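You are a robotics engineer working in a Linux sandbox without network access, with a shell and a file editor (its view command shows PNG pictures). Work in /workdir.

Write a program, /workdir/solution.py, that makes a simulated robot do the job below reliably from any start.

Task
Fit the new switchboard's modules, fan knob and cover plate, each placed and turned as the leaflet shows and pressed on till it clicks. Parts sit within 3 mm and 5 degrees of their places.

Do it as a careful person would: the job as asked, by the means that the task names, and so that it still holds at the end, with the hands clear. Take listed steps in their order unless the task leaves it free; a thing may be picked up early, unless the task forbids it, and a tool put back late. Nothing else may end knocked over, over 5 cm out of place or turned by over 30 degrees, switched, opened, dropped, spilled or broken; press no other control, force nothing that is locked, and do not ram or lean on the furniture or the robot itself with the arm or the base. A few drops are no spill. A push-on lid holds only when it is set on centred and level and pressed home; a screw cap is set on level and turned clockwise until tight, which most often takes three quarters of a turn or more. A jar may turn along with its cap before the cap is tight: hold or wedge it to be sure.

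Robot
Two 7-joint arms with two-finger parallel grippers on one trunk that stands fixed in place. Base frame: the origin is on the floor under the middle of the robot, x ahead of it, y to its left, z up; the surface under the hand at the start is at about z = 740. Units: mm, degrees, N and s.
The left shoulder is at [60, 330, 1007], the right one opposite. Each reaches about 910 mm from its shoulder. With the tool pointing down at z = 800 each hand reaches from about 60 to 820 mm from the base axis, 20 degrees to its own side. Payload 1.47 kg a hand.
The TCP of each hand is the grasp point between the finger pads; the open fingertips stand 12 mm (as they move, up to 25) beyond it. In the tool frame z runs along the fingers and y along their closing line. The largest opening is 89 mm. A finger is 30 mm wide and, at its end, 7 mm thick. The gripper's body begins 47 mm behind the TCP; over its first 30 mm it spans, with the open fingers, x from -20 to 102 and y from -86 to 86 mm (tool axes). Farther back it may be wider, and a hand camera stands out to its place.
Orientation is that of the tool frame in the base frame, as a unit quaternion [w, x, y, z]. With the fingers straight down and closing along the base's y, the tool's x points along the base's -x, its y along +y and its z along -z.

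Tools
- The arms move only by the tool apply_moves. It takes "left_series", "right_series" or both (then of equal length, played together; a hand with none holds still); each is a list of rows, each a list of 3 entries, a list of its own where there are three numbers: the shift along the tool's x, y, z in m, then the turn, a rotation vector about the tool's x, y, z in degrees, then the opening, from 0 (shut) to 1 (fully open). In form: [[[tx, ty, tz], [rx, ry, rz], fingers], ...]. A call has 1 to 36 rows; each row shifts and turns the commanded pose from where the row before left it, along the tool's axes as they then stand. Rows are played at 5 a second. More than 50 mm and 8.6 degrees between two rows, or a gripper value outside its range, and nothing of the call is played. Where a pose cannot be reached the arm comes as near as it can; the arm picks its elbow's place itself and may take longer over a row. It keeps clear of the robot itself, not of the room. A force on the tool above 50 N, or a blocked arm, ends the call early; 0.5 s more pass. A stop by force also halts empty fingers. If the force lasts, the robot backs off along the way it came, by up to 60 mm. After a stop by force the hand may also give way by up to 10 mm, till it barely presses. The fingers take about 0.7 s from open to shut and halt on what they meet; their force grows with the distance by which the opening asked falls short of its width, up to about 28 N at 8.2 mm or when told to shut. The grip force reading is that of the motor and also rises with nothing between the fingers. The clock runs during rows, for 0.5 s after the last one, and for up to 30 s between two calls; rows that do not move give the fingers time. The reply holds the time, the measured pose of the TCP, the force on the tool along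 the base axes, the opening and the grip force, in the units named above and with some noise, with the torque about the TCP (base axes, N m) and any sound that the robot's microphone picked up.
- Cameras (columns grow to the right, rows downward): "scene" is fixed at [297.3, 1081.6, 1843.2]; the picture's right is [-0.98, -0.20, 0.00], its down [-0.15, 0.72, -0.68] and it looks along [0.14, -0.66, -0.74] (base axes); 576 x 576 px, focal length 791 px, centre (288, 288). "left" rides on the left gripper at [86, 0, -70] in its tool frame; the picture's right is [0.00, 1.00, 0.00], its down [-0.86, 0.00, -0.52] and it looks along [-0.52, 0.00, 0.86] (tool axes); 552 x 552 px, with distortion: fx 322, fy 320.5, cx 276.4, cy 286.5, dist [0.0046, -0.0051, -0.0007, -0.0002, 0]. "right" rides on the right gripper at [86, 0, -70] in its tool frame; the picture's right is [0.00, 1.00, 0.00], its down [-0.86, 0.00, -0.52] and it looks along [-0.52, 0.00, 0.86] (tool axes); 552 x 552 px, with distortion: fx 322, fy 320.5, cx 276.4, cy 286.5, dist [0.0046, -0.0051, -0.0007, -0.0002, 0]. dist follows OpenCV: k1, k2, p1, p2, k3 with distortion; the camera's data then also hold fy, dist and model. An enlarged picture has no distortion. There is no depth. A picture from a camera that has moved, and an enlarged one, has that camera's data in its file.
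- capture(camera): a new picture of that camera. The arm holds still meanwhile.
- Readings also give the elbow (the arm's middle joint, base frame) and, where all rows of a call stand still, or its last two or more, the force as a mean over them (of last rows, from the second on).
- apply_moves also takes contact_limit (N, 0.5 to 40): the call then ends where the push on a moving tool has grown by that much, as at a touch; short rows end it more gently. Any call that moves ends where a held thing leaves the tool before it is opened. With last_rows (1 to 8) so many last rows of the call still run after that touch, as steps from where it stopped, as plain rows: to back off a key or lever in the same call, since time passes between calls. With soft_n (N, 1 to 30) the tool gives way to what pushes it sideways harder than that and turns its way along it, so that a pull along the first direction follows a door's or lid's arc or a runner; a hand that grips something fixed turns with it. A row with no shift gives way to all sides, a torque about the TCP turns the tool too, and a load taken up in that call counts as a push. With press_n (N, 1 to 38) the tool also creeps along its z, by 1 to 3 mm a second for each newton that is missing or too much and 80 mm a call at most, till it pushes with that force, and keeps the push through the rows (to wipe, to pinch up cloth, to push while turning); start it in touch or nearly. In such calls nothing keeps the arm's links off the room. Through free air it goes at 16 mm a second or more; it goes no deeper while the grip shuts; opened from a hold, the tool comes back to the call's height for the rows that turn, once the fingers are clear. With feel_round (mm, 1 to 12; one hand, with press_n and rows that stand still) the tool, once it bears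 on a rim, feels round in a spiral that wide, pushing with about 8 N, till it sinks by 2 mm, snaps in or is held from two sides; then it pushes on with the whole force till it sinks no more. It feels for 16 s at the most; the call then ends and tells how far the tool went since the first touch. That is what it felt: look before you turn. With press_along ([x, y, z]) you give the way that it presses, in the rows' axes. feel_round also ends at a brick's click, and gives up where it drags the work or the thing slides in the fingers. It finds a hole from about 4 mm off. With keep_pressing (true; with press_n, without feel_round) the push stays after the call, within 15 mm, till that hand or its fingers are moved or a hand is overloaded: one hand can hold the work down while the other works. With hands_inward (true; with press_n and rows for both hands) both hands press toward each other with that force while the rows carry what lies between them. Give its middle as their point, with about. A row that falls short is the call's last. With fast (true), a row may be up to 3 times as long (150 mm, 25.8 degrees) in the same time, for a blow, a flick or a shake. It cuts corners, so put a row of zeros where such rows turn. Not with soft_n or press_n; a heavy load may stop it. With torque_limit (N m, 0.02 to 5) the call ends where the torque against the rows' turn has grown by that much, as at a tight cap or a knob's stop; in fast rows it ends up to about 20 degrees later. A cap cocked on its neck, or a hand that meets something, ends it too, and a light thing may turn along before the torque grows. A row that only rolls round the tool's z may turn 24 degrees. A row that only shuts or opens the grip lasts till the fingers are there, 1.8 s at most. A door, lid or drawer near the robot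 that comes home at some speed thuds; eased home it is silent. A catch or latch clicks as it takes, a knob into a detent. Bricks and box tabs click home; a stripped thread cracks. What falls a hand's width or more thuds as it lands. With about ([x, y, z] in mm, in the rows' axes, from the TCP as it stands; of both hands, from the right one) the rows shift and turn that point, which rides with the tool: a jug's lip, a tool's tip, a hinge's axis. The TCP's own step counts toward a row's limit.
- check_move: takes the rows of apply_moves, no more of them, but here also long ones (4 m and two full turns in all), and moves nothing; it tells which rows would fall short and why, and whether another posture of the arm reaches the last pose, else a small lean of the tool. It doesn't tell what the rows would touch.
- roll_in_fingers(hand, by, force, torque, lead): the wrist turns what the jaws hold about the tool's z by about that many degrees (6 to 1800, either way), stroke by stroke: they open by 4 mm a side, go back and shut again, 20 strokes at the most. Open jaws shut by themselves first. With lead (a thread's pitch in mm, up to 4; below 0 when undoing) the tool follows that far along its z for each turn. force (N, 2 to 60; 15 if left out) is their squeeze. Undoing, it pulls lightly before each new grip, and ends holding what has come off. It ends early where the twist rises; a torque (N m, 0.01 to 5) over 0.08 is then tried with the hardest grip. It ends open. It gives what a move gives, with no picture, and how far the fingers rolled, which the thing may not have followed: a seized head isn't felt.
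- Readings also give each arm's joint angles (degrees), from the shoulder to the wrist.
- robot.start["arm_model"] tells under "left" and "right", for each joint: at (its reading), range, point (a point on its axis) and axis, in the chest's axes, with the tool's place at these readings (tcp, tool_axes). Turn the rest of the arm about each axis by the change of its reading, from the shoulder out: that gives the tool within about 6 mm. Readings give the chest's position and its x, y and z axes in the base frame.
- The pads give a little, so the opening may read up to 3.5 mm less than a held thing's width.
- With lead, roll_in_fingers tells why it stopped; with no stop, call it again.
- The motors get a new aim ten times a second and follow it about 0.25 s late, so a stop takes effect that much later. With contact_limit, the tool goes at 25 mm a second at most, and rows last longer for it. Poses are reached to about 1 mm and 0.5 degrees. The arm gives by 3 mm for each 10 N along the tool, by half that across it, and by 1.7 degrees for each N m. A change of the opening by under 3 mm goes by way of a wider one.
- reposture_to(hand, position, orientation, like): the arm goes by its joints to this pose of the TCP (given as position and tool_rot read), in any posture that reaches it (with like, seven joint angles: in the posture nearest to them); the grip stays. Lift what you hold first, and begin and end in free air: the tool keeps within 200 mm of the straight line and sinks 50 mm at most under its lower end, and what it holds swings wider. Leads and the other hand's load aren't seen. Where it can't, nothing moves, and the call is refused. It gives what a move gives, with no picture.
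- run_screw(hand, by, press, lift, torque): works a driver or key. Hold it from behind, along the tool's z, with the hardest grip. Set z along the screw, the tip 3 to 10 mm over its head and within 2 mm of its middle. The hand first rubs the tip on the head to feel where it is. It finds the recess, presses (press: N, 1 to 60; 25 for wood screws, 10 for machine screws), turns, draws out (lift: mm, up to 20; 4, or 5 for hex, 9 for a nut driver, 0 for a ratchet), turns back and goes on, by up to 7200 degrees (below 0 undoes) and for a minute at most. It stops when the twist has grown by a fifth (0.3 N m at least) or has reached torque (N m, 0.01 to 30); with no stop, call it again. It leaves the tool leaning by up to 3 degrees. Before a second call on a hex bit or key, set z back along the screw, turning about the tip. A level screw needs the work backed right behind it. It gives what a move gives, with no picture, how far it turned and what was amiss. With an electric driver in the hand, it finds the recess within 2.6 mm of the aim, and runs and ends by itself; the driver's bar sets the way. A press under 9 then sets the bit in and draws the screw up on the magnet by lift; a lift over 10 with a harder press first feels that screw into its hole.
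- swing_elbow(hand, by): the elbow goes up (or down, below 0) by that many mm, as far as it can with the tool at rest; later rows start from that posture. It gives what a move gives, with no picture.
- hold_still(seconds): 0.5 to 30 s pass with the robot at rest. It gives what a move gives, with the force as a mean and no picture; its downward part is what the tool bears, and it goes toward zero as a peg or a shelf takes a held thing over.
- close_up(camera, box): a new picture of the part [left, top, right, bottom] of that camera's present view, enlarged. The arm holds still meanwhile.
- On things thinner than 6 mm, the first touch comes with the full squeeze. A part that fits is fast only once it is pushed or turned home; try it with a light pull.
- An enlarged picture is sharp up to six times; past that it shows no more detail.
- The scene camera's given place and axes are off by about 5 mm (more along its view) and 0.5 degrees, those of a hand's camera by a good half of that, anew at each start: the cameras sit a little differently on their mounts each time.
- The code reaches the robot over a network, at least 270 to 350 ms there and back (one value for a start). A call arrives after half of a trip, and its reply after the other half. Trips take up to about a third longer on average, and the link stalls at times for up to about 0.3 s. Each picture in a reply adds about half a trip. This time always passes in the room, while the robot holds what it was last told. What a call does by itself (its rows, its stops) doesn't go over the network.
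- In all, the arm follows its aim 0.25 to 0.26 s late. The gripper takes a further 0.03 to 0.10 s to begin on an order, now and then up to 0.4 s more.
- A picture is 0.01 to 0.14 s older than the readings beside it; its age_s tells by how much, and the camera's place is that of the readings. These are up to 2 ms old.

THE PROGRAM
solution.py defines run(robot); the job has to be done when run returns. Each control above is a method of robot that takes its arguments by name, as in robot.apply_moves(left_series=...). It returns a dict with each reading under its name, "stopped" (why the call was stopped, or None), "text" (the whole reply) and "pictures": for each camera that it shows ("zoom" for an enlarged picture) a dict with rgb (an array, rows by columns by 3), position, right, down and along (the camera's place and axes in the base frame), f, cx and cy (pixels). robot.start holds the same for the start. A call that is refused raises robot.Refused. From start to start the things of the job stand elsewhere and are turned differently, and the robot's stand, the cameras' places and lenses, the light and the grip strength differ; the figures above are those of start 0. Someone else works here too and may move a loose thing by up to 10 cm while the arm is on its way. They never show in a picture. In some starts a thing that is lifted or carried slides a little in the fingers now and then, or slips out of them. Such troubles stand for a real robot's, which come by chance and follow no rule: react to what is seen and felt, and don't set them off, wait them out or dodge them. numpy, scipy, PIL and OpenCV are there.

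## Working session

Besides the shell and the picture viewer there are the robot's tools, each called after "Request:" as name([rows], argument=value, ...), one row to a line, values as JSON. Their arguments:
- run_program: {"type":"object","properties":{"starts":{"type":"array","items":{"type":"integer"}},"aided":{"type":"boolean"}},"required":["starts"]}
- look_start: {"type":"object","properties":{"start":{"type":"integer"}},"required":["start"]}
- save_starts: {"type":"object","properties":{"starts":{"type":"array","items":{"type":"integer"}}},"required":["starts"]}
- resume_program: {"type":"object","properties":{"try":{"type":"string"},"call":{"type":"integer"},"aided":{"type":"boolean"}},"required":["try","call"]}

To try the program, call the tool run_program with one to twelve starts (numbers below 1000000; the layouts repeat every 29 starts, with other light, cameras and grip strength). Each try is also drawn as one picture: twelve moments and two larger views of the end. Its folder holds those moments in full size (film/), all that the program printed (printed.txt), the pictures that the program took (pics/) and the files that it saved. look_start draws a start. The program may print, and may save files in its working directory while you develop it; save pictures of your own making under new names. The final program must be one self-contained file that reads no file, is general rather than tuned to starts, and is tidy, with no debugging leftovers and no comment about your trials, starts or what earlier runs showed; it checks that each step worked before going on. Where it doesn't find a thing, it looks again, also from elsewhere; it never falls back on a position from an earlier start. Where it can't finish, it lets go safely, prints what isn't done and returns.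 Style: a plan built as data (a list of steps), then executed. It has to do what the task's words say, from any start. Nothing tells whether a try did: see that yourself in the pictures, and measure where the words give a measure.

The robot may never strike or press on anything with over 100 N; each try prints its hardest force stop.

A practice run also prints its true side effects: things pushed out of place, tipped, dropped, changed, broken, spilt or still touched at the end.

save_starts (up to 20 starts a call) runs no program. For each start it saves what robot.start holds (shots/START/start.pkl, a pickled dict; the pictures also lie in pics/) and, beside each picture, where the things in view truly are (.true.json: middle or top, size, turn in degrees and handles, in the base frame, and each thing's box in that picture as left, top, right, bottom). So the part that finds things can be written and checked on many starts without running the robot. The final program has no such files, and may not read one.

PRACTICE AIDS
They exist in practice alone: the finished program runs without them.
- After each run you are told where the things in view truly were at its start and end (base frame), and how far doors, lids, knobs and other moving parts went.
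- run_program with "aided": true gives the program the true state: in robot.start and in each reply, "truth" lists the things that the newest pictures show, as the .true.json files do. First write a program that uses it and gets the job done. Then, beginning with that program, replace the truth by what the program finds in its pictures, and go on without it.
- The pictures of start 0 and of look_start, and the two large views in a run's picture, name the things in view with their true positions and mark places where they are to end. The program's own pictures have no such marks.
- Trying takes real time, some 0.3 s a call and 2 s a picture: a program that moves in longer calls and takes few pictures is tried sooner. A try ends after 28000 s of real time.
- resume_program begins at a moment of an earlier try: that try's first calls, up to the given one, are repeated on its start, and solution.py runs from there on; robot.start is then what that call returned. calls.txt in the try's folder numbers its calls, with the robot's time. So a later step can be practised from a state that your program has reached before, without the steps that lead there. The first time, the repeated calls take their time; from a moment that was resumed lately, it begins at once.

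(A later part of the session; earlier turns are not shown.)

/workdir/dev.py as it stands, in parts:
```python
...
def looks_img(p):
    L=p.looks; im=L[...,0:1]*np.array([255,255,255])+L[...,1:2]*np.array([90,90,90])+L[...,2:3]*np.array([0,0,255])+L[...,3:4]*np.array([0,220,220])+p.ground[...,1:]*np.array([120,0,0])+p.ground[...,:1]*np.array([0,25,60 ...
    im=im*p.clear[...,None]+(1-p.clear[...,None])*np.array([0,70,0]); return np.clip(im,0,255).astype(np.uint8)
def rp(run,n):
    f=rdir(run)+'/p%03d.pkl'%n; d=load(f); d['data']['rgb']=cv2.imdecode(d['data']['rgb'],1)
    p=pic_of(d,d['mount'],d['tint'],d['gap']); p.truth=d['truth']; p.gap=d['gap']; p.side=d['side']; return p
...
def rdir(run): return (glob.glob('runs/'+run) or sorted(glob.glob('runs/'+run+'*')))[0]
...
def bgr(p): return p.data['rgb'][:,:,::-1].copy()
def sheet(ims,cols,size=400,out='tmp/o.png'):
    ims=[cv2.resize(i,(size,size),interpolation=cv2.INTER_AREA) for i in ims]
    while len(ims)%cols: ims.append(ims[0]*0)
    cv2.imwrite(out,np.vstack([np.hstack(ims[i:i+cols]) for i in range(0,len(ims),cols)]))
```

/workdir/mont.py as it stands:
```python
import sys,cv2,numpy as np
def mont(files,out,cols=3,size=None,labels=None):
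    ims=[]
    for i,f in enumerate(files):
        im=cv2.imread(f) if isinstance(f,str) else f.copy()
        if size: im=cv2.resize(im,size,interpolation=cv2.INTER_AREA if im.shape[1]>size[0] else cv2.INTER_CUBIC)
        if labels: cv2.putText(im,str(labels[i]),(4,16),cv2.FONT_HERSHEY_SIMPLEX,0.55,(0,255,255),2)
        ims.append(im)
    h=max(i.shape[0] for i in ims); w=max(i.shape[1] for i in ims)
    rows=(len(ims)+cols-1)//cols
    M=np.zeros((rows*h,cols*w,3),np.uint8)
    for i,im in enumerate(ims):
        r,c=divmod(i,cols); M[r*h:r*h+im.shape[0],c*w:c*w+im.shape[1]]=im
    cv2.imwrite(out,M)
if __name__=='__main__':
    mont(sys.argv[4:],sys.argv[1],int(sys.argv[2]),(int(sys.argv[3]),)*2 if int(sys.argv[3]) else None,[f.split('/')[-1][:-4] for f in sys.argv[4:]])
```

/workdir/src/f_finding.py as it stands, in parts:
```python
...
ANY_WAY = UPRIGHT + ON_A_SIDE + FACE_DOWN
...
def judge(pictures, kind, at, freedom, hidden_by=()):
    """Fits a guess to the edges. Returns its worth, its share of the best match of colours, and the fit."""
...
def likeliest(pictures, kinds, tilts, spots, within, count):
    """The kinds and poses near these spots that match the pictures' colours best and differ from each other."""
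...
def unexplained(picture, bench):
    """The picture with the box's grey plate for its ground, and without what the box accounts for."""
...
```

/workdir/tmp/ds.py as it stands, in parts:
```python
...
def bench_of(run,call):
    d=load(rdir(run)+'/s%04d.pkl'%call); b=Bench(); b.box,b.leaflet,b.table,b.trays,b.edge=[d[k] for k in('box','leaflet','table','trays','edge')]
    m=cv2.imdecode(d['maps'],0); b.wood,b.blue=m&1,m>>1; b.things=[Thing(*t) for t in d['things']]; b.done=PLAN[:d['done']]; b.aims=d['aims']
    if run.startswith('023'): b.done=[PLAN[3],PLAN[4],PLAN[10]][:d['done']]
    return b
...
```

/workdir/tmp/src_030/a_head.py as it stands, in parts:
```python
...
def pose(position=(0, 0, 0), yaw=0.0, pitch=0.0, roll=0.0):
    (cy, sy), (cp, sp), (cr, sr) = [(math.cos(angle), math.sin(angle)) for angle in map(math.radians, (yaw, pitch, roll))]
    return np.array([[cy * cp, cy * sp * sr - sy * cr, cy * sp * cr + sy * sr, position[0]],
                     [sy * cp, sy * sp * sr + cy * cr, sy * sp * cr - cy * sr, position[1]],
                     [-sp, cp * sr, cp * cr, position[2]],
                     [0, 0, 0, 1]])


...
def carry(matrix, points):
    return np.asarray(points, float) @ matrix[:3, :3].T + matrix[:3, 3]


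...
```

```bash
cd /workdir && sed -n 260,500p src/h_job.py; cat hooks.py; cat tmp/x9.py
```

```text
        hand, bench, pick, place = grip.hand, self.bench, grip.aim_for(thing.pose), grip.aim_for(at)
        there = route(hand, hand.aim, raised(pick, HOVER), hand_points(round(grip.width + SPARE_OPENING)), bench.obstacles())
        onward = there and route(hand, raised(pick, HOVER), raised(place, HOVER), grip.points(), bench.obstacles(thing), bench.over_table)
        if not onward:
            return False
        self.make_room_for(hand)
        return hand.can_follow(there + [pick, raised(pick, HOVER)] + onward + [raised(place, 10 * is_seat)])

    def as_planned(self, hand, thing):
        """Takes a thing's exact pose from above it. False if it is another thing or lies otherwise than thought."""
        if thing.kind == "cover":
            seen = fit_cover(hand.look(), thing.pose)
        else:
            seen = identify(hand.look_at(thing.middle, 55), np.r_[thing.middle[:2], self.bench.floor(thing.middle)], 12)
        if seen is None:
            self.rise(hand, 40)
            self.look_for(thing)
            for other in self.bench.things:   # if it is still seen there from aside, it does not stand level
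                other.astray |= other.kind in PARTS and math.dist(other.middle, thing.middle) < 8
            return False
        before, known_as = thing.pose, thing.kind
        turned = [seen.pose @ pose(yaw=turn) for turn in KINDS[seen.kind].turns]
        thing.kind, thing.pose = seen.kind, min(turned, key=lambda at: apart(at, before)[1])
        return thing.kind == known_as and np.less(apart(before, thing.pose), (7, 8)).all()

    def take(self, thing, grip):
        """Picks a thing up. False if the plan has to be made anew."""
        hand = grip.hand
        hand.opening = grip.width + SPARE_OPENING
        if not self.travel(hand, raised(grip.aim_for(thing.pose), HOVER)):
            raise Trouble(f"the hand does not get to the {thing.kind}")
        if not (thing.astray or self.as_planned(hand, thing)):
            return False
        aim = grip.aim_for(thing.pose)
        if not hand.move(aim, step=4, touch=5) and hand.aim[2] > aim[2] + 2:
            self.rise(hand, HOVER)
            self.look_for(thing)
            raise Trouble(f"the fingers met something on the way down to the {thing.kind}")
        hand.open_to(0)
        if not (hand.holds(grip.width) or (thing.astray and hand.gap > 10)):
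            hand.open_to(grip.width + SPARE_OPENING)
            self.rise(hand, HOVER)
            self.look_for(thing)
            raise Trouble(f"the fingers missed the {thing.kind}")
        missed = carry(inverse(hand.measured), thing.middle) - carry(grip.held, (0, 0, KINDS[thing.kind].waist))
        grip.held = pose(missed * (1, 0, 1)) @ grip.held
        self.grip, self.load = grip, thing
        hand.move(raised(aim, HOVER))
        self.check_load()
        return True

    def check_load(self):
        hand, thing = self.grip.hand, self.load
        if hand.holds(self.grip.width):
            return
        if hand.gap > 10:
            self.grip.width, thing.astray = hand.gap, thing.kind != "cover"
            raise Trouble(f"the {thing.kind} has turned in the fingers")
        self.grip = self.load = None
        thing.pose = pose(hand.aim[:3])
        self.rise(hand, 40)
        self.look_for(thing)
        raise Trouble(f"the {thing.kind} slipped from the fingers")

    def bring_over(self, aim):
        arrived = self.travel(self.grip.hand, raised(aim, HOVER))
        self.check_load()
        if not arrived:
            raise Trouble(f"the {self.grip.kind} cannot be brought to its place")

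    def release(self, at):
        hand, thing = self.grip.hand, self.load
        hand.open_to(self.grip.width + RELEASE)
        thing.pose, thing.astray, self.grip, self.load = at, False, None, None
        self.rise(hand, 30)

    def set_down(self, at):
        hand, thing, aim = self.grip.hand, self.load, self.grip.aim_for(at)
        self.bring_over(aim)
        if hand.move(raised(aim, 16), step=5, touch=4):
            hand.move(raised(aim, -2), step=2, touch=3)
        self.release(at)
        if at[2, 2] < 0.999:
            self.look_for(thing)

    def hover_over(self, in_box):
        """Brings the load over a pose in the box's frame. Returns that pose as it is seen from there."""
        for _ in range(3):
            self.bring_over(self.grip.aim_for(self.bench.box @ in_box))
            if self.check_box(self.grip.hand):
                return self.bench.box @ in_box
        raise Trouble("the box cannot be made out from above")

    def set_into(self, step, seat):
        """Sets the load into the mouth of its place and lets go of it."""
        bench, grip, hand = self.bench, self.grip, self.grip.hand
        in_box, most = inverse(bench.box) @ seat, KINDS[step.kind].let_go[1]
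        for offset in SEARCH:
            seat = self.hover_over(in_box)
            aim, height = grip.aim_for(seat), release_height(grip, seat, bench.obstacles(without=self.load)) or most
            aim[:3] += carry(pose(yaw=aim[3]), (*offset, 0))
            if hand.move(raised(aim, most + 13), step=5, touch=4):
                hand.settle()
                for force in (4, 7):
                    hand.move(raised(aim, height), step=2, touch=force)
                    if hand.measured[2, 3] - aim[2] < max(height + 3, -step.place[2] - 3.5):
                        if step.kind == "cover":   # it hangs over the modules, which do not guide it yet
                            hand.settle()
                        self.check_load()
                        return self.release(seat)
                    if hand.measured[2, 3] - aim[2] > BODY + 5:   # it stands on a neighbour
                        break
            hand.move(raised(aim, HOVER), step=15)
        raise Trouble(f"the {step.kind} does not go into its place")

    def point_knob(self, step, thing):
        """Turns the knob on its shaft till it points the right way."""
        seat = self.bench.seats(step)[0]
        ways = [(cost + apart(tool_pose(grip.aim_for(seat)), grip.hand.measured)[1] / 15 + 2 * grip.hand.parked, grip)
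                for cost, grip in grips(list(self.hands.values()), Thing("knob", seat), self.bench.obstacles())]
        for _, grip in sorted(ways, key=lambda way: way[0])[:8]:
            hand = grip.hand
            hand.opening = grip.width + SPARE_OPENING
            if not self.travel(hand, raised(grip.aim_for(seat), 36)):
                continue
            seen = find_in_mouth([hand.look_at(thing.middle, 45)], step, self.bench)
            if seen is None:
                self.look_for(thing)
                break
            askew = wrap(yaw_of(seen.pose) - yaw_of(seat))
            if abs(askew) < 1.5:
                return
            start, end = [grip.aim_for(pose(seen.pose[:3, 3], yaw_of(seat) + turn)) for turn in (np.clip(askew, -25, 25), 0)]
            if hand.move(raised(start, 25)) and hand.move(start, step=4, touch=4):
                hand.settle()
                hand.open_to(grip.width - 3)
                hand.move(end)
                hand.open_to(grip.width + RELEASE)
            self.rise(hand, 30)
        raise Trouble("the knob does not point the right way")

    def press(self, step, thing, forces):
        """Presses a step's part with these forces till it clicks. Returns how far above its seat it then is."""
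        bench, snaps = self.bench, self.sounds["snap"]
        for _, hand, aim, opening in ways_to_press(list(self.hands.values()), step, bench, bench.obstacles(without=thing))[:8]:
            hand.opening = opening
            if self.travel(hand, raised(aim, 26)):
                break
        else:
            raise Trouble(f"there is no way to press the {step.kind}")
        hand.open_to(opening)
        for number, force in enumerate(forces):
            hand.move(raised(aim, -2 - force), step=min(force / 3, 2), touch=force)
            if step.kind == "cover" and self.sounds["snap"] == snaps and hand.measured[2, 3] - aim[2] > 2.5:
                hand.feel_round(4, force)
            above = hand.measured[2, 3] - aim[2]
            if (self.sounds["snap"] > snaps and above < SEATED) or (number and above > KINDS[step.kind].let_go[1] + 2):
                break
        hand.move(raised(hand.aim, 50))
        return above

    def secure(self, near):
        """If a fitted part was heard to pop out, presses the likely ones till it clicks again: wide ones, close by."""
        for step in sorted(self.bench.done, key=lambda step: math.dist(step.place, near.place) - 50 * (step.kind in ("socket", "regulator"))):
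            if self.sounds["pop"] > 0:
                snaps = self.sounds["snap"]
                try:
                    self.press(step, step, KINDS[step.kind].presses[:2])
                except Trouble as trouble:
                    print(f"A part may have popped out: {trouble}.")
                self.sounds["pop"] -= self.sounds["snap"] - snaps
                self.sounds["snap"] = snaps
        del self.sounds["pop"]

    def press_home(self, step, thing):
        if step.kind == "knob" and not self.sounds["snap"]:
            self.point_knob(step, thing)
        self.secure(step)
        if self.press(step, thing, KINDS[step.kind].presses) > SEATED or not self.sounds["snap"]:
            self.look_for(thing)
            raise Trouble(f"the {step.kind} did not click home")
        self.bench.things.remove(thing)
        self.bench.done.append(step)
        self.secure(step)
        del self.sounds["snap"]

    def free_hand(self):
        """Sets down what is still held: where it was taken from if it stood well there, or else on a free spot."""
        if self.grip is None:
            return
        grip, thing = self.grip, self.load
        stood_well = thing.kind == "cover" or not (thing.astray or self.bench.on_box(thing.middle))
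        elsewhere = (at for lie in SET_DOWNS for _, at in ways_to_set_down([(0, grip)], thing, self.bench, lie, lambda at: 0))
        for at in itertools.chain([thing.pose] * stood_well, itertools.islice(elsewhere, 12)):
            try:
                return self.set_down(at)
            except Trouble:
                if self.grip is None:
                    return
        raise Failure(f"there is no place to set the {thing.kind} down")

    def carry_out(self, step):
        self.tried = []
        for _ in range(ATTEMPTS):
            try:
                things = self.things_for(step)
                if thing := self.bench.in_mouth(step):
                    return self.press_home(step, thing)
                thing, grip, at, is_seat = self.choose(step, things)
                if not self.take(thing, grip):
                    continue
                if is_seat:
                    self.set_into(step, at)
                else:
                    self.set_down(at)
            except (Trouble, self.robot.Refused) as trouble:
                print(f"Trying again: {trouble}.")
                self.free_hand()
                self.stand_back()
        raise Failure(f"the {step.kind} could not be fitted")

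    def withdraw(self):
        """Lowers what is still held till it stands, lets go, and takes the hands out of the way."""
        if self.grip is not None:
            hand = self.grip.hand
            hand.move(raised(hand.aim, self.bench.table - hand.aim[2]), step=5, touch=3)
            self.release(hand.measured @ self.grip.held)
        self.stand_back()


def run(robot):
    job = Job(robot)
    try:
        job.get_ready()
        for step in PLAN:
            job.carry_out(step)
    except (Trouble, Failure, robot.Refused) as trouble:
        print(f"Stopped: {trouble}.")
    job.withdraw()
    left = [step.kind for step in PLAN if step not in job.bench.done]
    print("Not fitted: " + ", ".join(left) + "." if left else "All parts are fitted.")


# ======== dev hooks
import pickle,time,traceback
np.set_printoptions(suppress=True,precision=1,linewidth=200)
_S=dict(n=0,t=0,calls=0,truth=None,depth=0,pics=0)
def sounds(reply): return " ".join(line for line in reply["text"].splitlines() if line.startswith("heard"))
def _log(*a): print('%3d %6.1f'%(_S['calls'],_S['t']),*a,flush=True)
def _pp(M): return None if M is None else '%s y%.1f t%.1f'%(M[:3,3].round(1),yaw_of(M),math.degrees(math.acos(min(1,M[2,2]))))
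def _wrap(owner,name,after=None,before=None):
    f=owner[name] if isinstance(owner,dict) else getattr(owner,name)
    def g(*a,**k):
        if before: before(*a,**k)
        r=f(*a,**k)
        if after: after(r,*a,**k)
        return r
    if isinstance(owner,dict): owner[name]=g
    else: setattr(owner,name,g)
def _pic(r,h,d):
    _S['pics']+=1; r.n=_S['pics']
    dd=dict(d); dd['rgb']=cv2.imencode('.jpg',d['rgb'],[1,97,cv2.IMWRITE_JPEG_SAMPLING_FACTOR,cv2.IMWRITE_JPEG_SAMPLING_FACTOR_444])[1]
    pickle.dump(dict(data=dd,hand=r.hand_pose,mount=h.mount,tint=np.ones(3) if h.tint is None else h.tint,gap=h.gap,side=h.side,truth=_S['truth'],call=_S['calls']),open('p%03d.pkl'%r.n,'wb'))
_wrap(Hand,'picture',_pic)
def _tr(kind,M):
    T=[t for t in _S['truth'] or [] if kind in t['name'] and 'tray' not in t['name']]
    if not T or M is None: return ''
    t=min(T,key=lambda t:np.linalg.norm(t['centre']-M[:3,3])); c=carry(M,(0,0,t['size'][2]/2 if kind!='grid' else -27))
    return ' | err %s y%.1f tilt%s'%((c-t['centre']).round(1),wrap(yaw_of(M)-t['yaw']),t['tilt'])
def _keep(name,pic,**k): pickle.dump(k,open('a%03d_%s.pkl'%(pic.n,name),'wb'))
G=globals()
def _id(r,p,spot,within,*a,**k):
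    _keep('identify',p,spot=spot,within=within,result=r and (r.kind,r.pose)); w,sh,f,kd=identify_.last[0] if hasattr(identify_,'last') else identify.last[0]
    _log('  identify p%d'%p.n,spot.round(),r and r.kind,_pp(f.pose),'%s w%d sh%.2f sup%.2f'%(kd,w,sh,f.support),_tr(kd,f.pose))
identify_=identify
_wrap(G,'identify',_id)
_wrap(G,'fit_cover',lambda r,p,at:(_keep('cover',p,at=at),_log('  cover p%d'%p.n,_pp(r and r.pose),_tr('cover',r and r.pose))))
_wrap(G,'fit_box',lambda r,p,done,at,*a,**k:(_keep('box',p,at=at,done=len(done),result=r.pose,hidden=[(s.corners) for s in k.get('hidden_by',())]),_log('  box p%d'%p.n,_pp(r.pose),'sup%.2f'%r.support,_tr('grid',r.pose))))
_wrap(G,'find_leaflet',lambda r,p,t:_log('  leaflet p%d'%p.n,_pp(r)))
_wrap(G,'calibrate',lambda r,h,v:_log('  cal',h.side,h.mount.round(2).tolist(),_pp(r)))
_wrap(Job,'check_box',lambda r,j,h:j.grip and _log('  inhand',_tr(j.grip.kind,h.measured@j.grip.held)))
_wrap(Hand,'settle',lambda r,h:_log('   settled',h.measured[:3,3]-h.aim[:3]))
def _ex(r,P,g):
    w,sh,f,kd=examine.last[0]; _log('  examine',[p.n for p in P],r and r.kind,_pp(f.pose),'%s w%d sh%.2f sup%.2f'%(kd,w,sh,f.support),_tr(kd,f.pose))
_wrap(G,'examine',_ex)
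_wrap(G,'find_in_mouth',lambda r,P,s,b:_log('  in mouth',[p.n for p in P],r and _pp(inverse(b.seats(s)[0])@r.pose),r and _tr(r.kind,r.pose)))
_wrap(Job,'look_for',before=lambda j,t:_log('  LOOK FOR',t.kind,t.middle))
_wrap(Job,'press_home',before=lambda j,s,t:_log('  press',s.kind))
def _state(j,*s):
    b=j.bench; pickle.dump(dict(box=b.box,leaflet=b.leaflet,table=b.table,things=[(t.kind,t.pose) for t in b.things],trays=b.trays,done=len(b.done),edge=b.edge,maps=cv2.imencode('.png',b.wood+2*b.blue)[1],aims={k:h.aim for k,h in j.hands.items()}),open('s%04d.pkl'%_S['calls'],'wb'))
_wrap(Job,'choose',before=_state)
_wrap(Job,'carry_out',before=lambda j,s:_log('STEP',len(j.bench.done),s.kind))
_wrap(Job,'choose',lambda r,j,*s:_log(' plan',r[0].kind,_pp(r[0].pose),r[1].hand.side,'w%d'%r[1].width,'pick',r[1].aim_for(r[0].pose).round(),'place',r[1].aim_for(r[2]).round(),'seat' if r[3] else 'RELAY','d%.0f'%(fingertip(r[1].width)-carry(r[1].held,(0,0,KINDS[r[1].kind].waist))[2]),np.round(r[1].hand.reply[r[1].hand.side+'_joint angles'])))
_wrap(Hand,'unwind',lambda r,h:_log('   unwound',h.side,np.round(h.reply[h.side+'_joint angles'])),lambda h:_log('   wound',h.side,np.round(h.reply[h.side+'_joint angles'])))
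def _mv(r,h,*w,**k):
    if k.get('touch') or not r:
        _log('   move',h.side[0],'ok' if r else 'SHORT' if not h.reply['stopped'] else 'stop','to',np.array(w[-1]),'off',h.aim_of(h.measured,w[-1][3])-w[-1],'F',np.array(h.reply[h.side+'_contact_force']),'gap',h.gap,sounds(h.reply),
             '' if r or k.get('touch') else [l for l in h.reply['text'].splitlines() if 'short' in l or 'stop' in l]+[h.reply[h.side+'_joint angles']])
_wrap(Hand,'move',_mv)
_wrap(Hand,'open_to',lambda r,h,o:_log('   grip',round(o),'gap',h.gap,sounds(h.reply)))
_wrap(Hand,'can_follow',lambda r,h,w:r or _log('   cannot',h.side,np.array(w[-1]),_S.get('check','')[:260].replace('\n',' ')))
_wrap(G,'route',lambda r,h,a,b,*x:r or _log('   noroute',h.side,a,b))
_run=run
def _instrument(robot):
    for name in ('apply_moves','capture','close_up','check_move','reposture_to','swing_elbow','hold_still'):
        def after(r,*a,_n=name,**k):
            _S['calls']+=1; _S['t']=r.get('t',_S['t'])
            if r.get('truth'): _S['truth']=r['truth']
            if _n=='check_move': _S['check']=r['text'][r['text'].find('short'):]
            if sounds(r): _log('   SOUND',sounds(r))
        _wrap(robot,name,after)
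def run(robot):
    _instrument(robot); t0=time.time()
    try: _run(robot)
    except Exception: traceback.print_exc(file=__import__('sys').stdout)
    print(('.'*999+'\n')*3,end=''); print('real %.0f s, cpu %.0f s, %d pictures'%(time.time()-t0,time.process_time(),_S['pics']))
_wrap(Hand,'feel_round',lambda r,h,w,f:_log('   FEEL',h.measured[:3,3],[l for l in h.reply['text'].splitlines() if not l.startswith(('left','right','chest','t:','truth'))][:4]))
_wrap(Job,'press',lambda r,j,s,t,f:_log('   pressed',s.kind,'above %.1f'%r,dict(j.sounds)))
# induced drops
import random
_D=dict(job=None,arm=False,rnd=None,seen=None,n=0)
_bo=Job.bring_over
def bring_over(j,aim):
    if _D['rnd'] is None: _D['rnd']=random.Random(int(j.bench.box[0,3]*1000))
    _D['job']=j
    if j.grip is not _D['seen']:
        _D['seen']=j.grip; _D['arm']=_D['rnd'].random()<PDROP(j) and _D['n']<4
    try: return _bo(j,aim)
    finally: _D['arm']=False
Job.bring_over=bring_over
PDROP=lambda j:{"cover":0.55,"knob":0.0 if j.load.astray else 0.75}.get(j.grip.kind,0.06)
_pl=Hand.play
def play(h,rows,**o):
    j=_D['job']
    if _D['arm'] and j.grip and j.grip.hand is h and len(rows)>3 and not o:
        _D['arm']=False; _D['n']+=1; k=_D['rnd'].randrange(1,len(rows)); z=[[0,0,0],[0,0,0]]
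        wide=(j.grip.width+7)/FULL_OPENING
        rows=rows[:k]+[r[:2]+[wide] for r in rows[k:k+2]]+[z+[wide]]*2+[z+[0]]*5
        _pl(h,rows); h.reply['stopped']='induced drop'; h.look()
        T=min((t for t in _S['truth'] if j.grip.kind in t['name']),key=lambda t:np.linalg.norm(t['centre'][:2]-h.measured[:2,3]),default=None)
        _log('DROP',j.grip.kind,'from',h.measured[:3,3].round(),T and (T['centre'],T['yaw'],T['tilt']),'on box' if T and j.bench.on_box(T['centre']) else '')
    else: _pl(h,rows,**o)
Hand.play=play
```

```bash
cd /workdir && cat dev.py; cat tmp/e5.py; cat tmp/ds.py; ls runs | tail -30; df -h . | tail -1
```

```text
import glob,pickle,json,sys
exec(''.join(open(f).read() for f in sorted(glob.glob('/workdir/src/*.py'))).replace('    return Thing(kind, fit.pose) if fit.support > 0.6 and (sh','    identify.last = sorted(judged, key=lambda entry: -entry[0])\n    return Thing(kind, fit.pose) if fit.support > 0.6 and (sh').replace('    return Thing(kind, fit.pose, astray=True)','    examine.last = sorted(judged, key=lambda entry: -entry[0])\n    return Thing(kind, fit.pose, astray=True)'))
from mont import mont
np.set_printoptions(suppress=True,precision=2,linewidth=170)
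def load(f): return pickle.load(open(f,'rb'))
def hand_pose_of(d):
    M=np.eye(4); M[:3,:3]=Rotation.from_matrix(np.stack([d['right'],d['down'],d['along']],1)).as_matrix(); M[:3,3]=d['position']; return M@inverse(CAMERA_ON_TOOL)
def overlay(pic,shape,at,im=None,col=(0,255,0),k=1,hidden_by=()):
    if im is None: im=cv2.resize(pic.data['rgb'][:,:,::-1],None,fx=k,fy=k,interpolation=cv2.INTER_CUBIC).copy()
    e=outline(pic,shape,at,1.0,hidden_by)
    for p in pic.project(e.points): cv2.circle(im,tuple(((p*k-.5)*16).astype(int)),16,col,-1,shift=4)
    return im
import time
def pic_of(d,mount=np.zeros(6),tint=np.ones(3),gap=88.7): return Picture(d['data'],d['hand'],mount,tint,placed(finger_solids(gap)+[PALM],d['hand']))
def sets(): return [(f.split('/')[1][9:],load(f)) for f in sorted(glob.glob('runs/01[56]_*/data.pkl'))]
def truth(D,n): return [t for t in D['truth'] if n in t['name']]
def looks_img(p):
    L=p.looks; im=L[...,0:1]*np.array([255,255,255])+L[...,1:2]*np.array([90,90,90])+L[...,2:3]*np.array([0,0,255])+L[...,3:4]*np.array([0,220,220])+p.ground[...,1:]*np.array([120,0,0])+p.ground[...,:1]*np.array([0,25,60])
    im=im*p.clear[...,None]+(1-p.clear[...,None])*np.array([0,70,0]); return np.clip(im,0,255).astype(np.uint8)
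def rp(run,n):
    f=rdir(run)+'/p%03d.pkl'%n; d=load(f); d['data']['rgb']=cv2.imdecode(d['data']['rgb'],1)
    p=pic_of(d,d['mount'],d['tint'],d['gap']); p.truth=d['truth']; p.gap=d['gap']; p.side=d['side']; return p
def ra(run,n,name): return load(rdir(run)+'/a%03d_%s.pkl'%(n,name))
def rdir(run): return (glob.glob('runs/'+run) or sorted(glob.glob('runs/'+run+'*')))[0]
def calls(run,name): return [int(f.split('/')[-1][1:4]) for f in sorted(glob.glob(rdir(run)+'/a*_%s.pkl'%name))]
def runs(*pre): return [d.split('/')[1] for p in pre for d in sorted(glob.glob('runs/%s*'%p))]
def bgr(p): return p.data['rgb'][:,:,::-1].copy()
def sheet(ims,cols,size=400,out='tmp/o.png'):
    ims=[cv2.resize(i,(size,size),interpolation=cv2.INTER_AREA) for i in ims]
    while len(ims)%cols: ims.append(ims[0]*0)
    cv2.imwrite(out,np.vstack([np.hstack(ims[i:i+cols]) for i in range(0,len(ims),cols)]))
import sys; sys.path.insert(0,'tmp')
from ds import *
def last(run,call): return max(c for c in [int(f[-8:-4]) for f in glob.glob(rdir(run)+'/s0*.pkl')] if c<=call)
cases=[('029_start288',215,(57,58,59),'rocker'),('028_start259',295,(70,71,72),'rocker'),('029_start288',564,(163,164,165),'rocker'),('029_start288',177,(48,49,50),'rocker'),('028_start259',163,(42,43,44),'rocker'),('028_start259',203,(50,51,52),'rocker')]
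for run,call,ns,kind in cases[int(sys.argv[1])::2]:
    b=bench_of(run,last(run,call)); P=[rp(run,n) for n in ns]; t0=time.process_time()
    r=find_on_box(P,kind,b)
    T=[t for t in P[-1].truth if kind in t['name']]
    for w,sh,f,kd in examine.last[:1]:
        c=carry(f.pose,(0,0,T[0]['size'][2]/2)); t=min(T,key=lambda t:np.linalg.norm(t['centre']-c))
        print(run,call,bool(r),'w%d sh%.2f sup%.2f'%(w,sh,f.support),(c-t['centre']).round(1),'tilt %.0f/%d'%(math.degrees(math.acos(f.pose[2,2])),t['tilt']),'%.0fs'%(time.process_time()-t0),flush=True)
from dev import *
import re
def drops():
    out=[]
    for run in runs('023'):
        L=open(rdir(run)+'/printed.txt').read().splitlines()
        for i,l in enumerate(L):
            if 'SHOTS' in l:
                ns=eval(l[l.index('['):]); out.append(dict(run=run,where=l.split()[3],ns=ns,kind=L[i+1].split()[3],call=int(l.split()[0])))
    return out
def bench_of(run,call):
    d=load(rdir(run)+'/s%04d.pkl'%call); b=Bench(); b.box,b.leaflet,b.table,b.trays,b.edge=[d[k] for k in('box','leaflet','table','trays','edge')]
    m=cv2.imdecode(d['maps'],0); b.wood,b.blue=m&1,m>>1; b.things=[Thing(*t) for t in d['things']]; b.done=PLAN[:d['done']]; b.aims=d['aims']
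    if run.startswith('023'): b.done=[PLAN[3],PLAN[4],PLAN[10]][:d['done']]
    return b
if __name__=='__main__':
    D=drops()
    sheet([bgr(rp(d['run'],d['ns'][0])) for d in D if d['where']=='table'],7,180,'tmp/o.png')
    last={d['run']:d for d in D if d['where']=='box'}
    sheet([bgr(rp(d['run'],d['ns'][0])) for d in last.values()],3,420,'tmp/o2.png'); print(len(D))
029_start286
029_start287
029_start288
029_start289
029_start291
029_start292
029_start293
029_start294
030_start300
030_start303
030_start305
030_start309
030_start311
030_start313
030_start316
030_start321
030_start326
030_start336
031_start340
031_start341
031_start343
031_start344
031_start346
031_start349
031_start352
031_start355
031_start357
031_start359
031_start362
031_start364
/dev/vda        252G  6.0G   76G   8% /
```

```bash
cd /workdir && cat > tmp/v1.py <<'E'
from dev import *
ims=[]
for run,ns in (('031_start343',(72,73,74)),('031_start359',(116,117,118)),('031_start364',(85,86,87)),('031_start357',(64,65,66))):
    ims+=[bgr(rp(run,n)) for n in ns]
sheet(ims,3,400)
E
./py tmp/v1.py; grep -n "DROP" runs/031_start*/printed.txt | grep -v "rocker\|socket\|power\|blank\|charger\|indicator\|regul" | cut -c1-170
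```

```text
runs/031_start340/printed.txt:298:433  894.2 DROP knob from [ 756. -329.  819.] ([768.0, -343.0, 751.0], 115.0, 0) 
runs/031_start340/printed.txt:307:450  925.5 DROP knob from [ 761. -312.  813.] ([763.0, -322.0, 751.0], 140.0, 0) 
runs/031_start340/printed.txt:316:467  953.7 DROP knob from [ 751. -247.  833.] ([756.0, -274.0, 751.0], 168.0, 0) 
runs/031_start341/printed.txt:314:428  893.8 DROP knob from [629. -54. 862.] ([590.0, -78.0, 801.0], -71.0, 0) on box
runs/031_start341/printed.txt:407:627 1368.6 DROP knob from [507. -29. 842.] ([506.0, -28.0, 747.0], -28.0, 0) 
runs/031_start343/printed.txt:279:416  869.5 DROP knob from [724. -40. 876.] ([714.0, -78.0, 801.0], -80.0, 0) on box
runs/031_start344/printed.txt:232:317  681.2 DROP cover from [639. 108. 858.] ([609.0, 185.0, 781.0], 11.0, 31) 
runs/031_start355/printed.txt:286:412  896.4 DROP knob from [ 606. -208.  839.] ([600.0, -254.0, 751.0], 144.0, 0) 
runs/031_start357/printed.txt:222:308  656.8 DROP knob from [ 607. -125.  864.] ([586.0, -175.0, 765.0], 121.0, 180) 
runs/031_start359/printed.txt:352:599 1357.8 DROP knob from [728.  71. 875.] ([732.0, 33.0, 801.0], -110.0, 0) on box
runs/031_start362/printed.txt:274:387  833.5 DROP knob from [694.  60. 863.] ([718.0, 86.0, 765.0], -72.0, 0) 
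runs/031_start364/printed.txt:288:482 1007.1 DROP knob from [629. 150. 863.] ([615.0, 102.0, 811.0], 32.0, 0) on box
```

View /workdir/tmp/o.png

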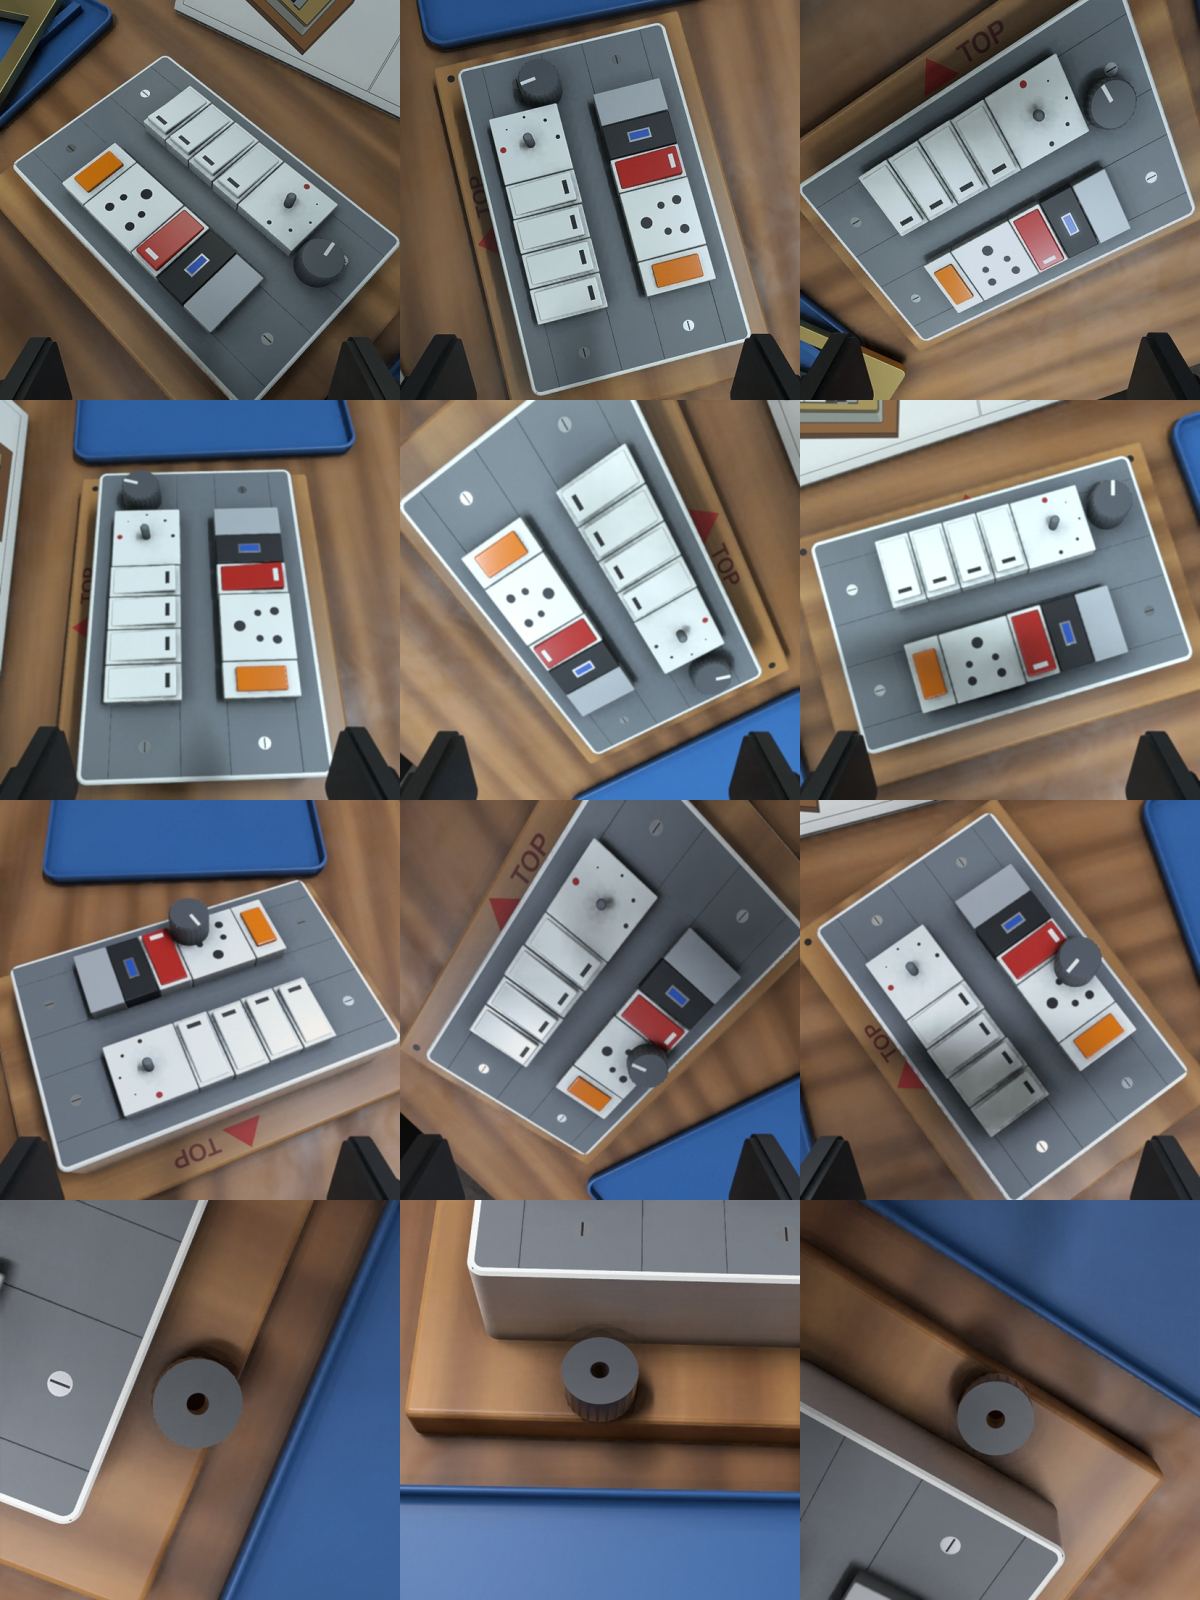

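```bash
cd /workdir && cat > tmp/v2.py <<'E'
import sys; sys.path.insert(0,'tmp')
from ds import *
def last(run,call): return max(c for c in [int(f[-8:-4]) for f in glob.glob(rdir(run)+'/s0*.pkl')] if c<=call)
ims=[]
for run,call,ns in (('031_start343',416,(72,73,74)),('031_start359',599,(116,117,118)),('031_start364',482,(85,86,87))):
    b=bench_of(run,last(run,call)); P=[rp(run,n) for n in ns]
    T=[t for t in P[-1].truth if 'knob' in t['name']][0]; print(run,T['centre'],T['yaw'],T['tilt'],len(b.done))
    C=[unexplained(p,b) for p in P]; ims+=[looks_img(c) for c in C]
    tiles = [(x, y, z) for x in (-84, -28, 28, 84) for y in (-50, 0, 50) for z in (0, 10) if z == 0 or (abs(x) < 50 and b.done)]
    G=likeliest(C,['knob'],ANY_WAY,carry(b.box,tiles),30,16)
    for k,at in G[:8]: print('   ',carry(at,(0,0,7.5))-T['centre'],round(math.degrees(math.acos(at[2,2]))))
    at=pose(np.array(T['centre'])-(0,0,7.5),T['yaw'])
    w,sh,f=judge(P,'knob',at,(3,3,2,5,5,6)); print('  at truth',w,sh,f.support,f.evidence,carry(f.pose,(0,0,7.5))-T['centre'],math.degrees(math.acos(f.pose[2,2])))
sheet(ims,3,400)
E
time ./py tmp/v2.py
```

```text
031_start343 [714.0, -78.0, 801.0] -80.0 0 10
    [ 5.76 15.55  7.34] 83
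    [ 5.73 15.53  7.02] 86
    [ 5.73 15.53  7.02] 86
    [ 5.76 15.55  7.34] 83
    [ 5.73 15.35  7.02] 86
    [ 5.73 15.32  7.34] 83
    [ 5.73 15.32  7.34] 83
    [ 5.8  13.    7.02] 86
  at truth 141.42330078125002 0.78823775 0.5236768802228412 6.8 [-1.1   0.24  0.5 ] 0.9258764986178096
031_start359 [732.0, 33.0, 801.0] -110.0 0 10
    [-3.43 20.9   6.47] 83
    [-3.43 20.9   6.47] 83
    [-3.44 20.92  6.14] 86
    [-3.44 20.92  6.14] 86
    [-3.49 23.59  6.14] 86
    [-3.49 23.59  6.14] 86
    [-3.49 23.62  6.47] 83
    [-1.69 26.86 16.47] 83
  at truth 165.32578125 0.7875841 0.575197889182058 22.799999999999997 [-0.56 -0.31  0.86] 1.918454437623305
031_start364 [615.0, 102.0, 811.0] 32.0 0 10
    [-0.51 16.53 -3.16] 83
    [-0.51 16.53 -3.16] 83
    [-0.51 16.56 -3.49] 86
    [-0.51 16.56 -3.49] 86
    [-0.51 19.24 -3.49] 86
    [-0.51 19.24 -3.49] 86
    [-0.51 19.26 -3.16] 83
    [-0.51 19.26 -3.16] 83
  at truth 217.67063802083334 0.763595 0.76657824933687 80.39999999999999 [-0.13 -0.17  0.8 ] 1.8883416280805818
real	1m2.792s
user	1m2.727s
sys	0m0.280s
```

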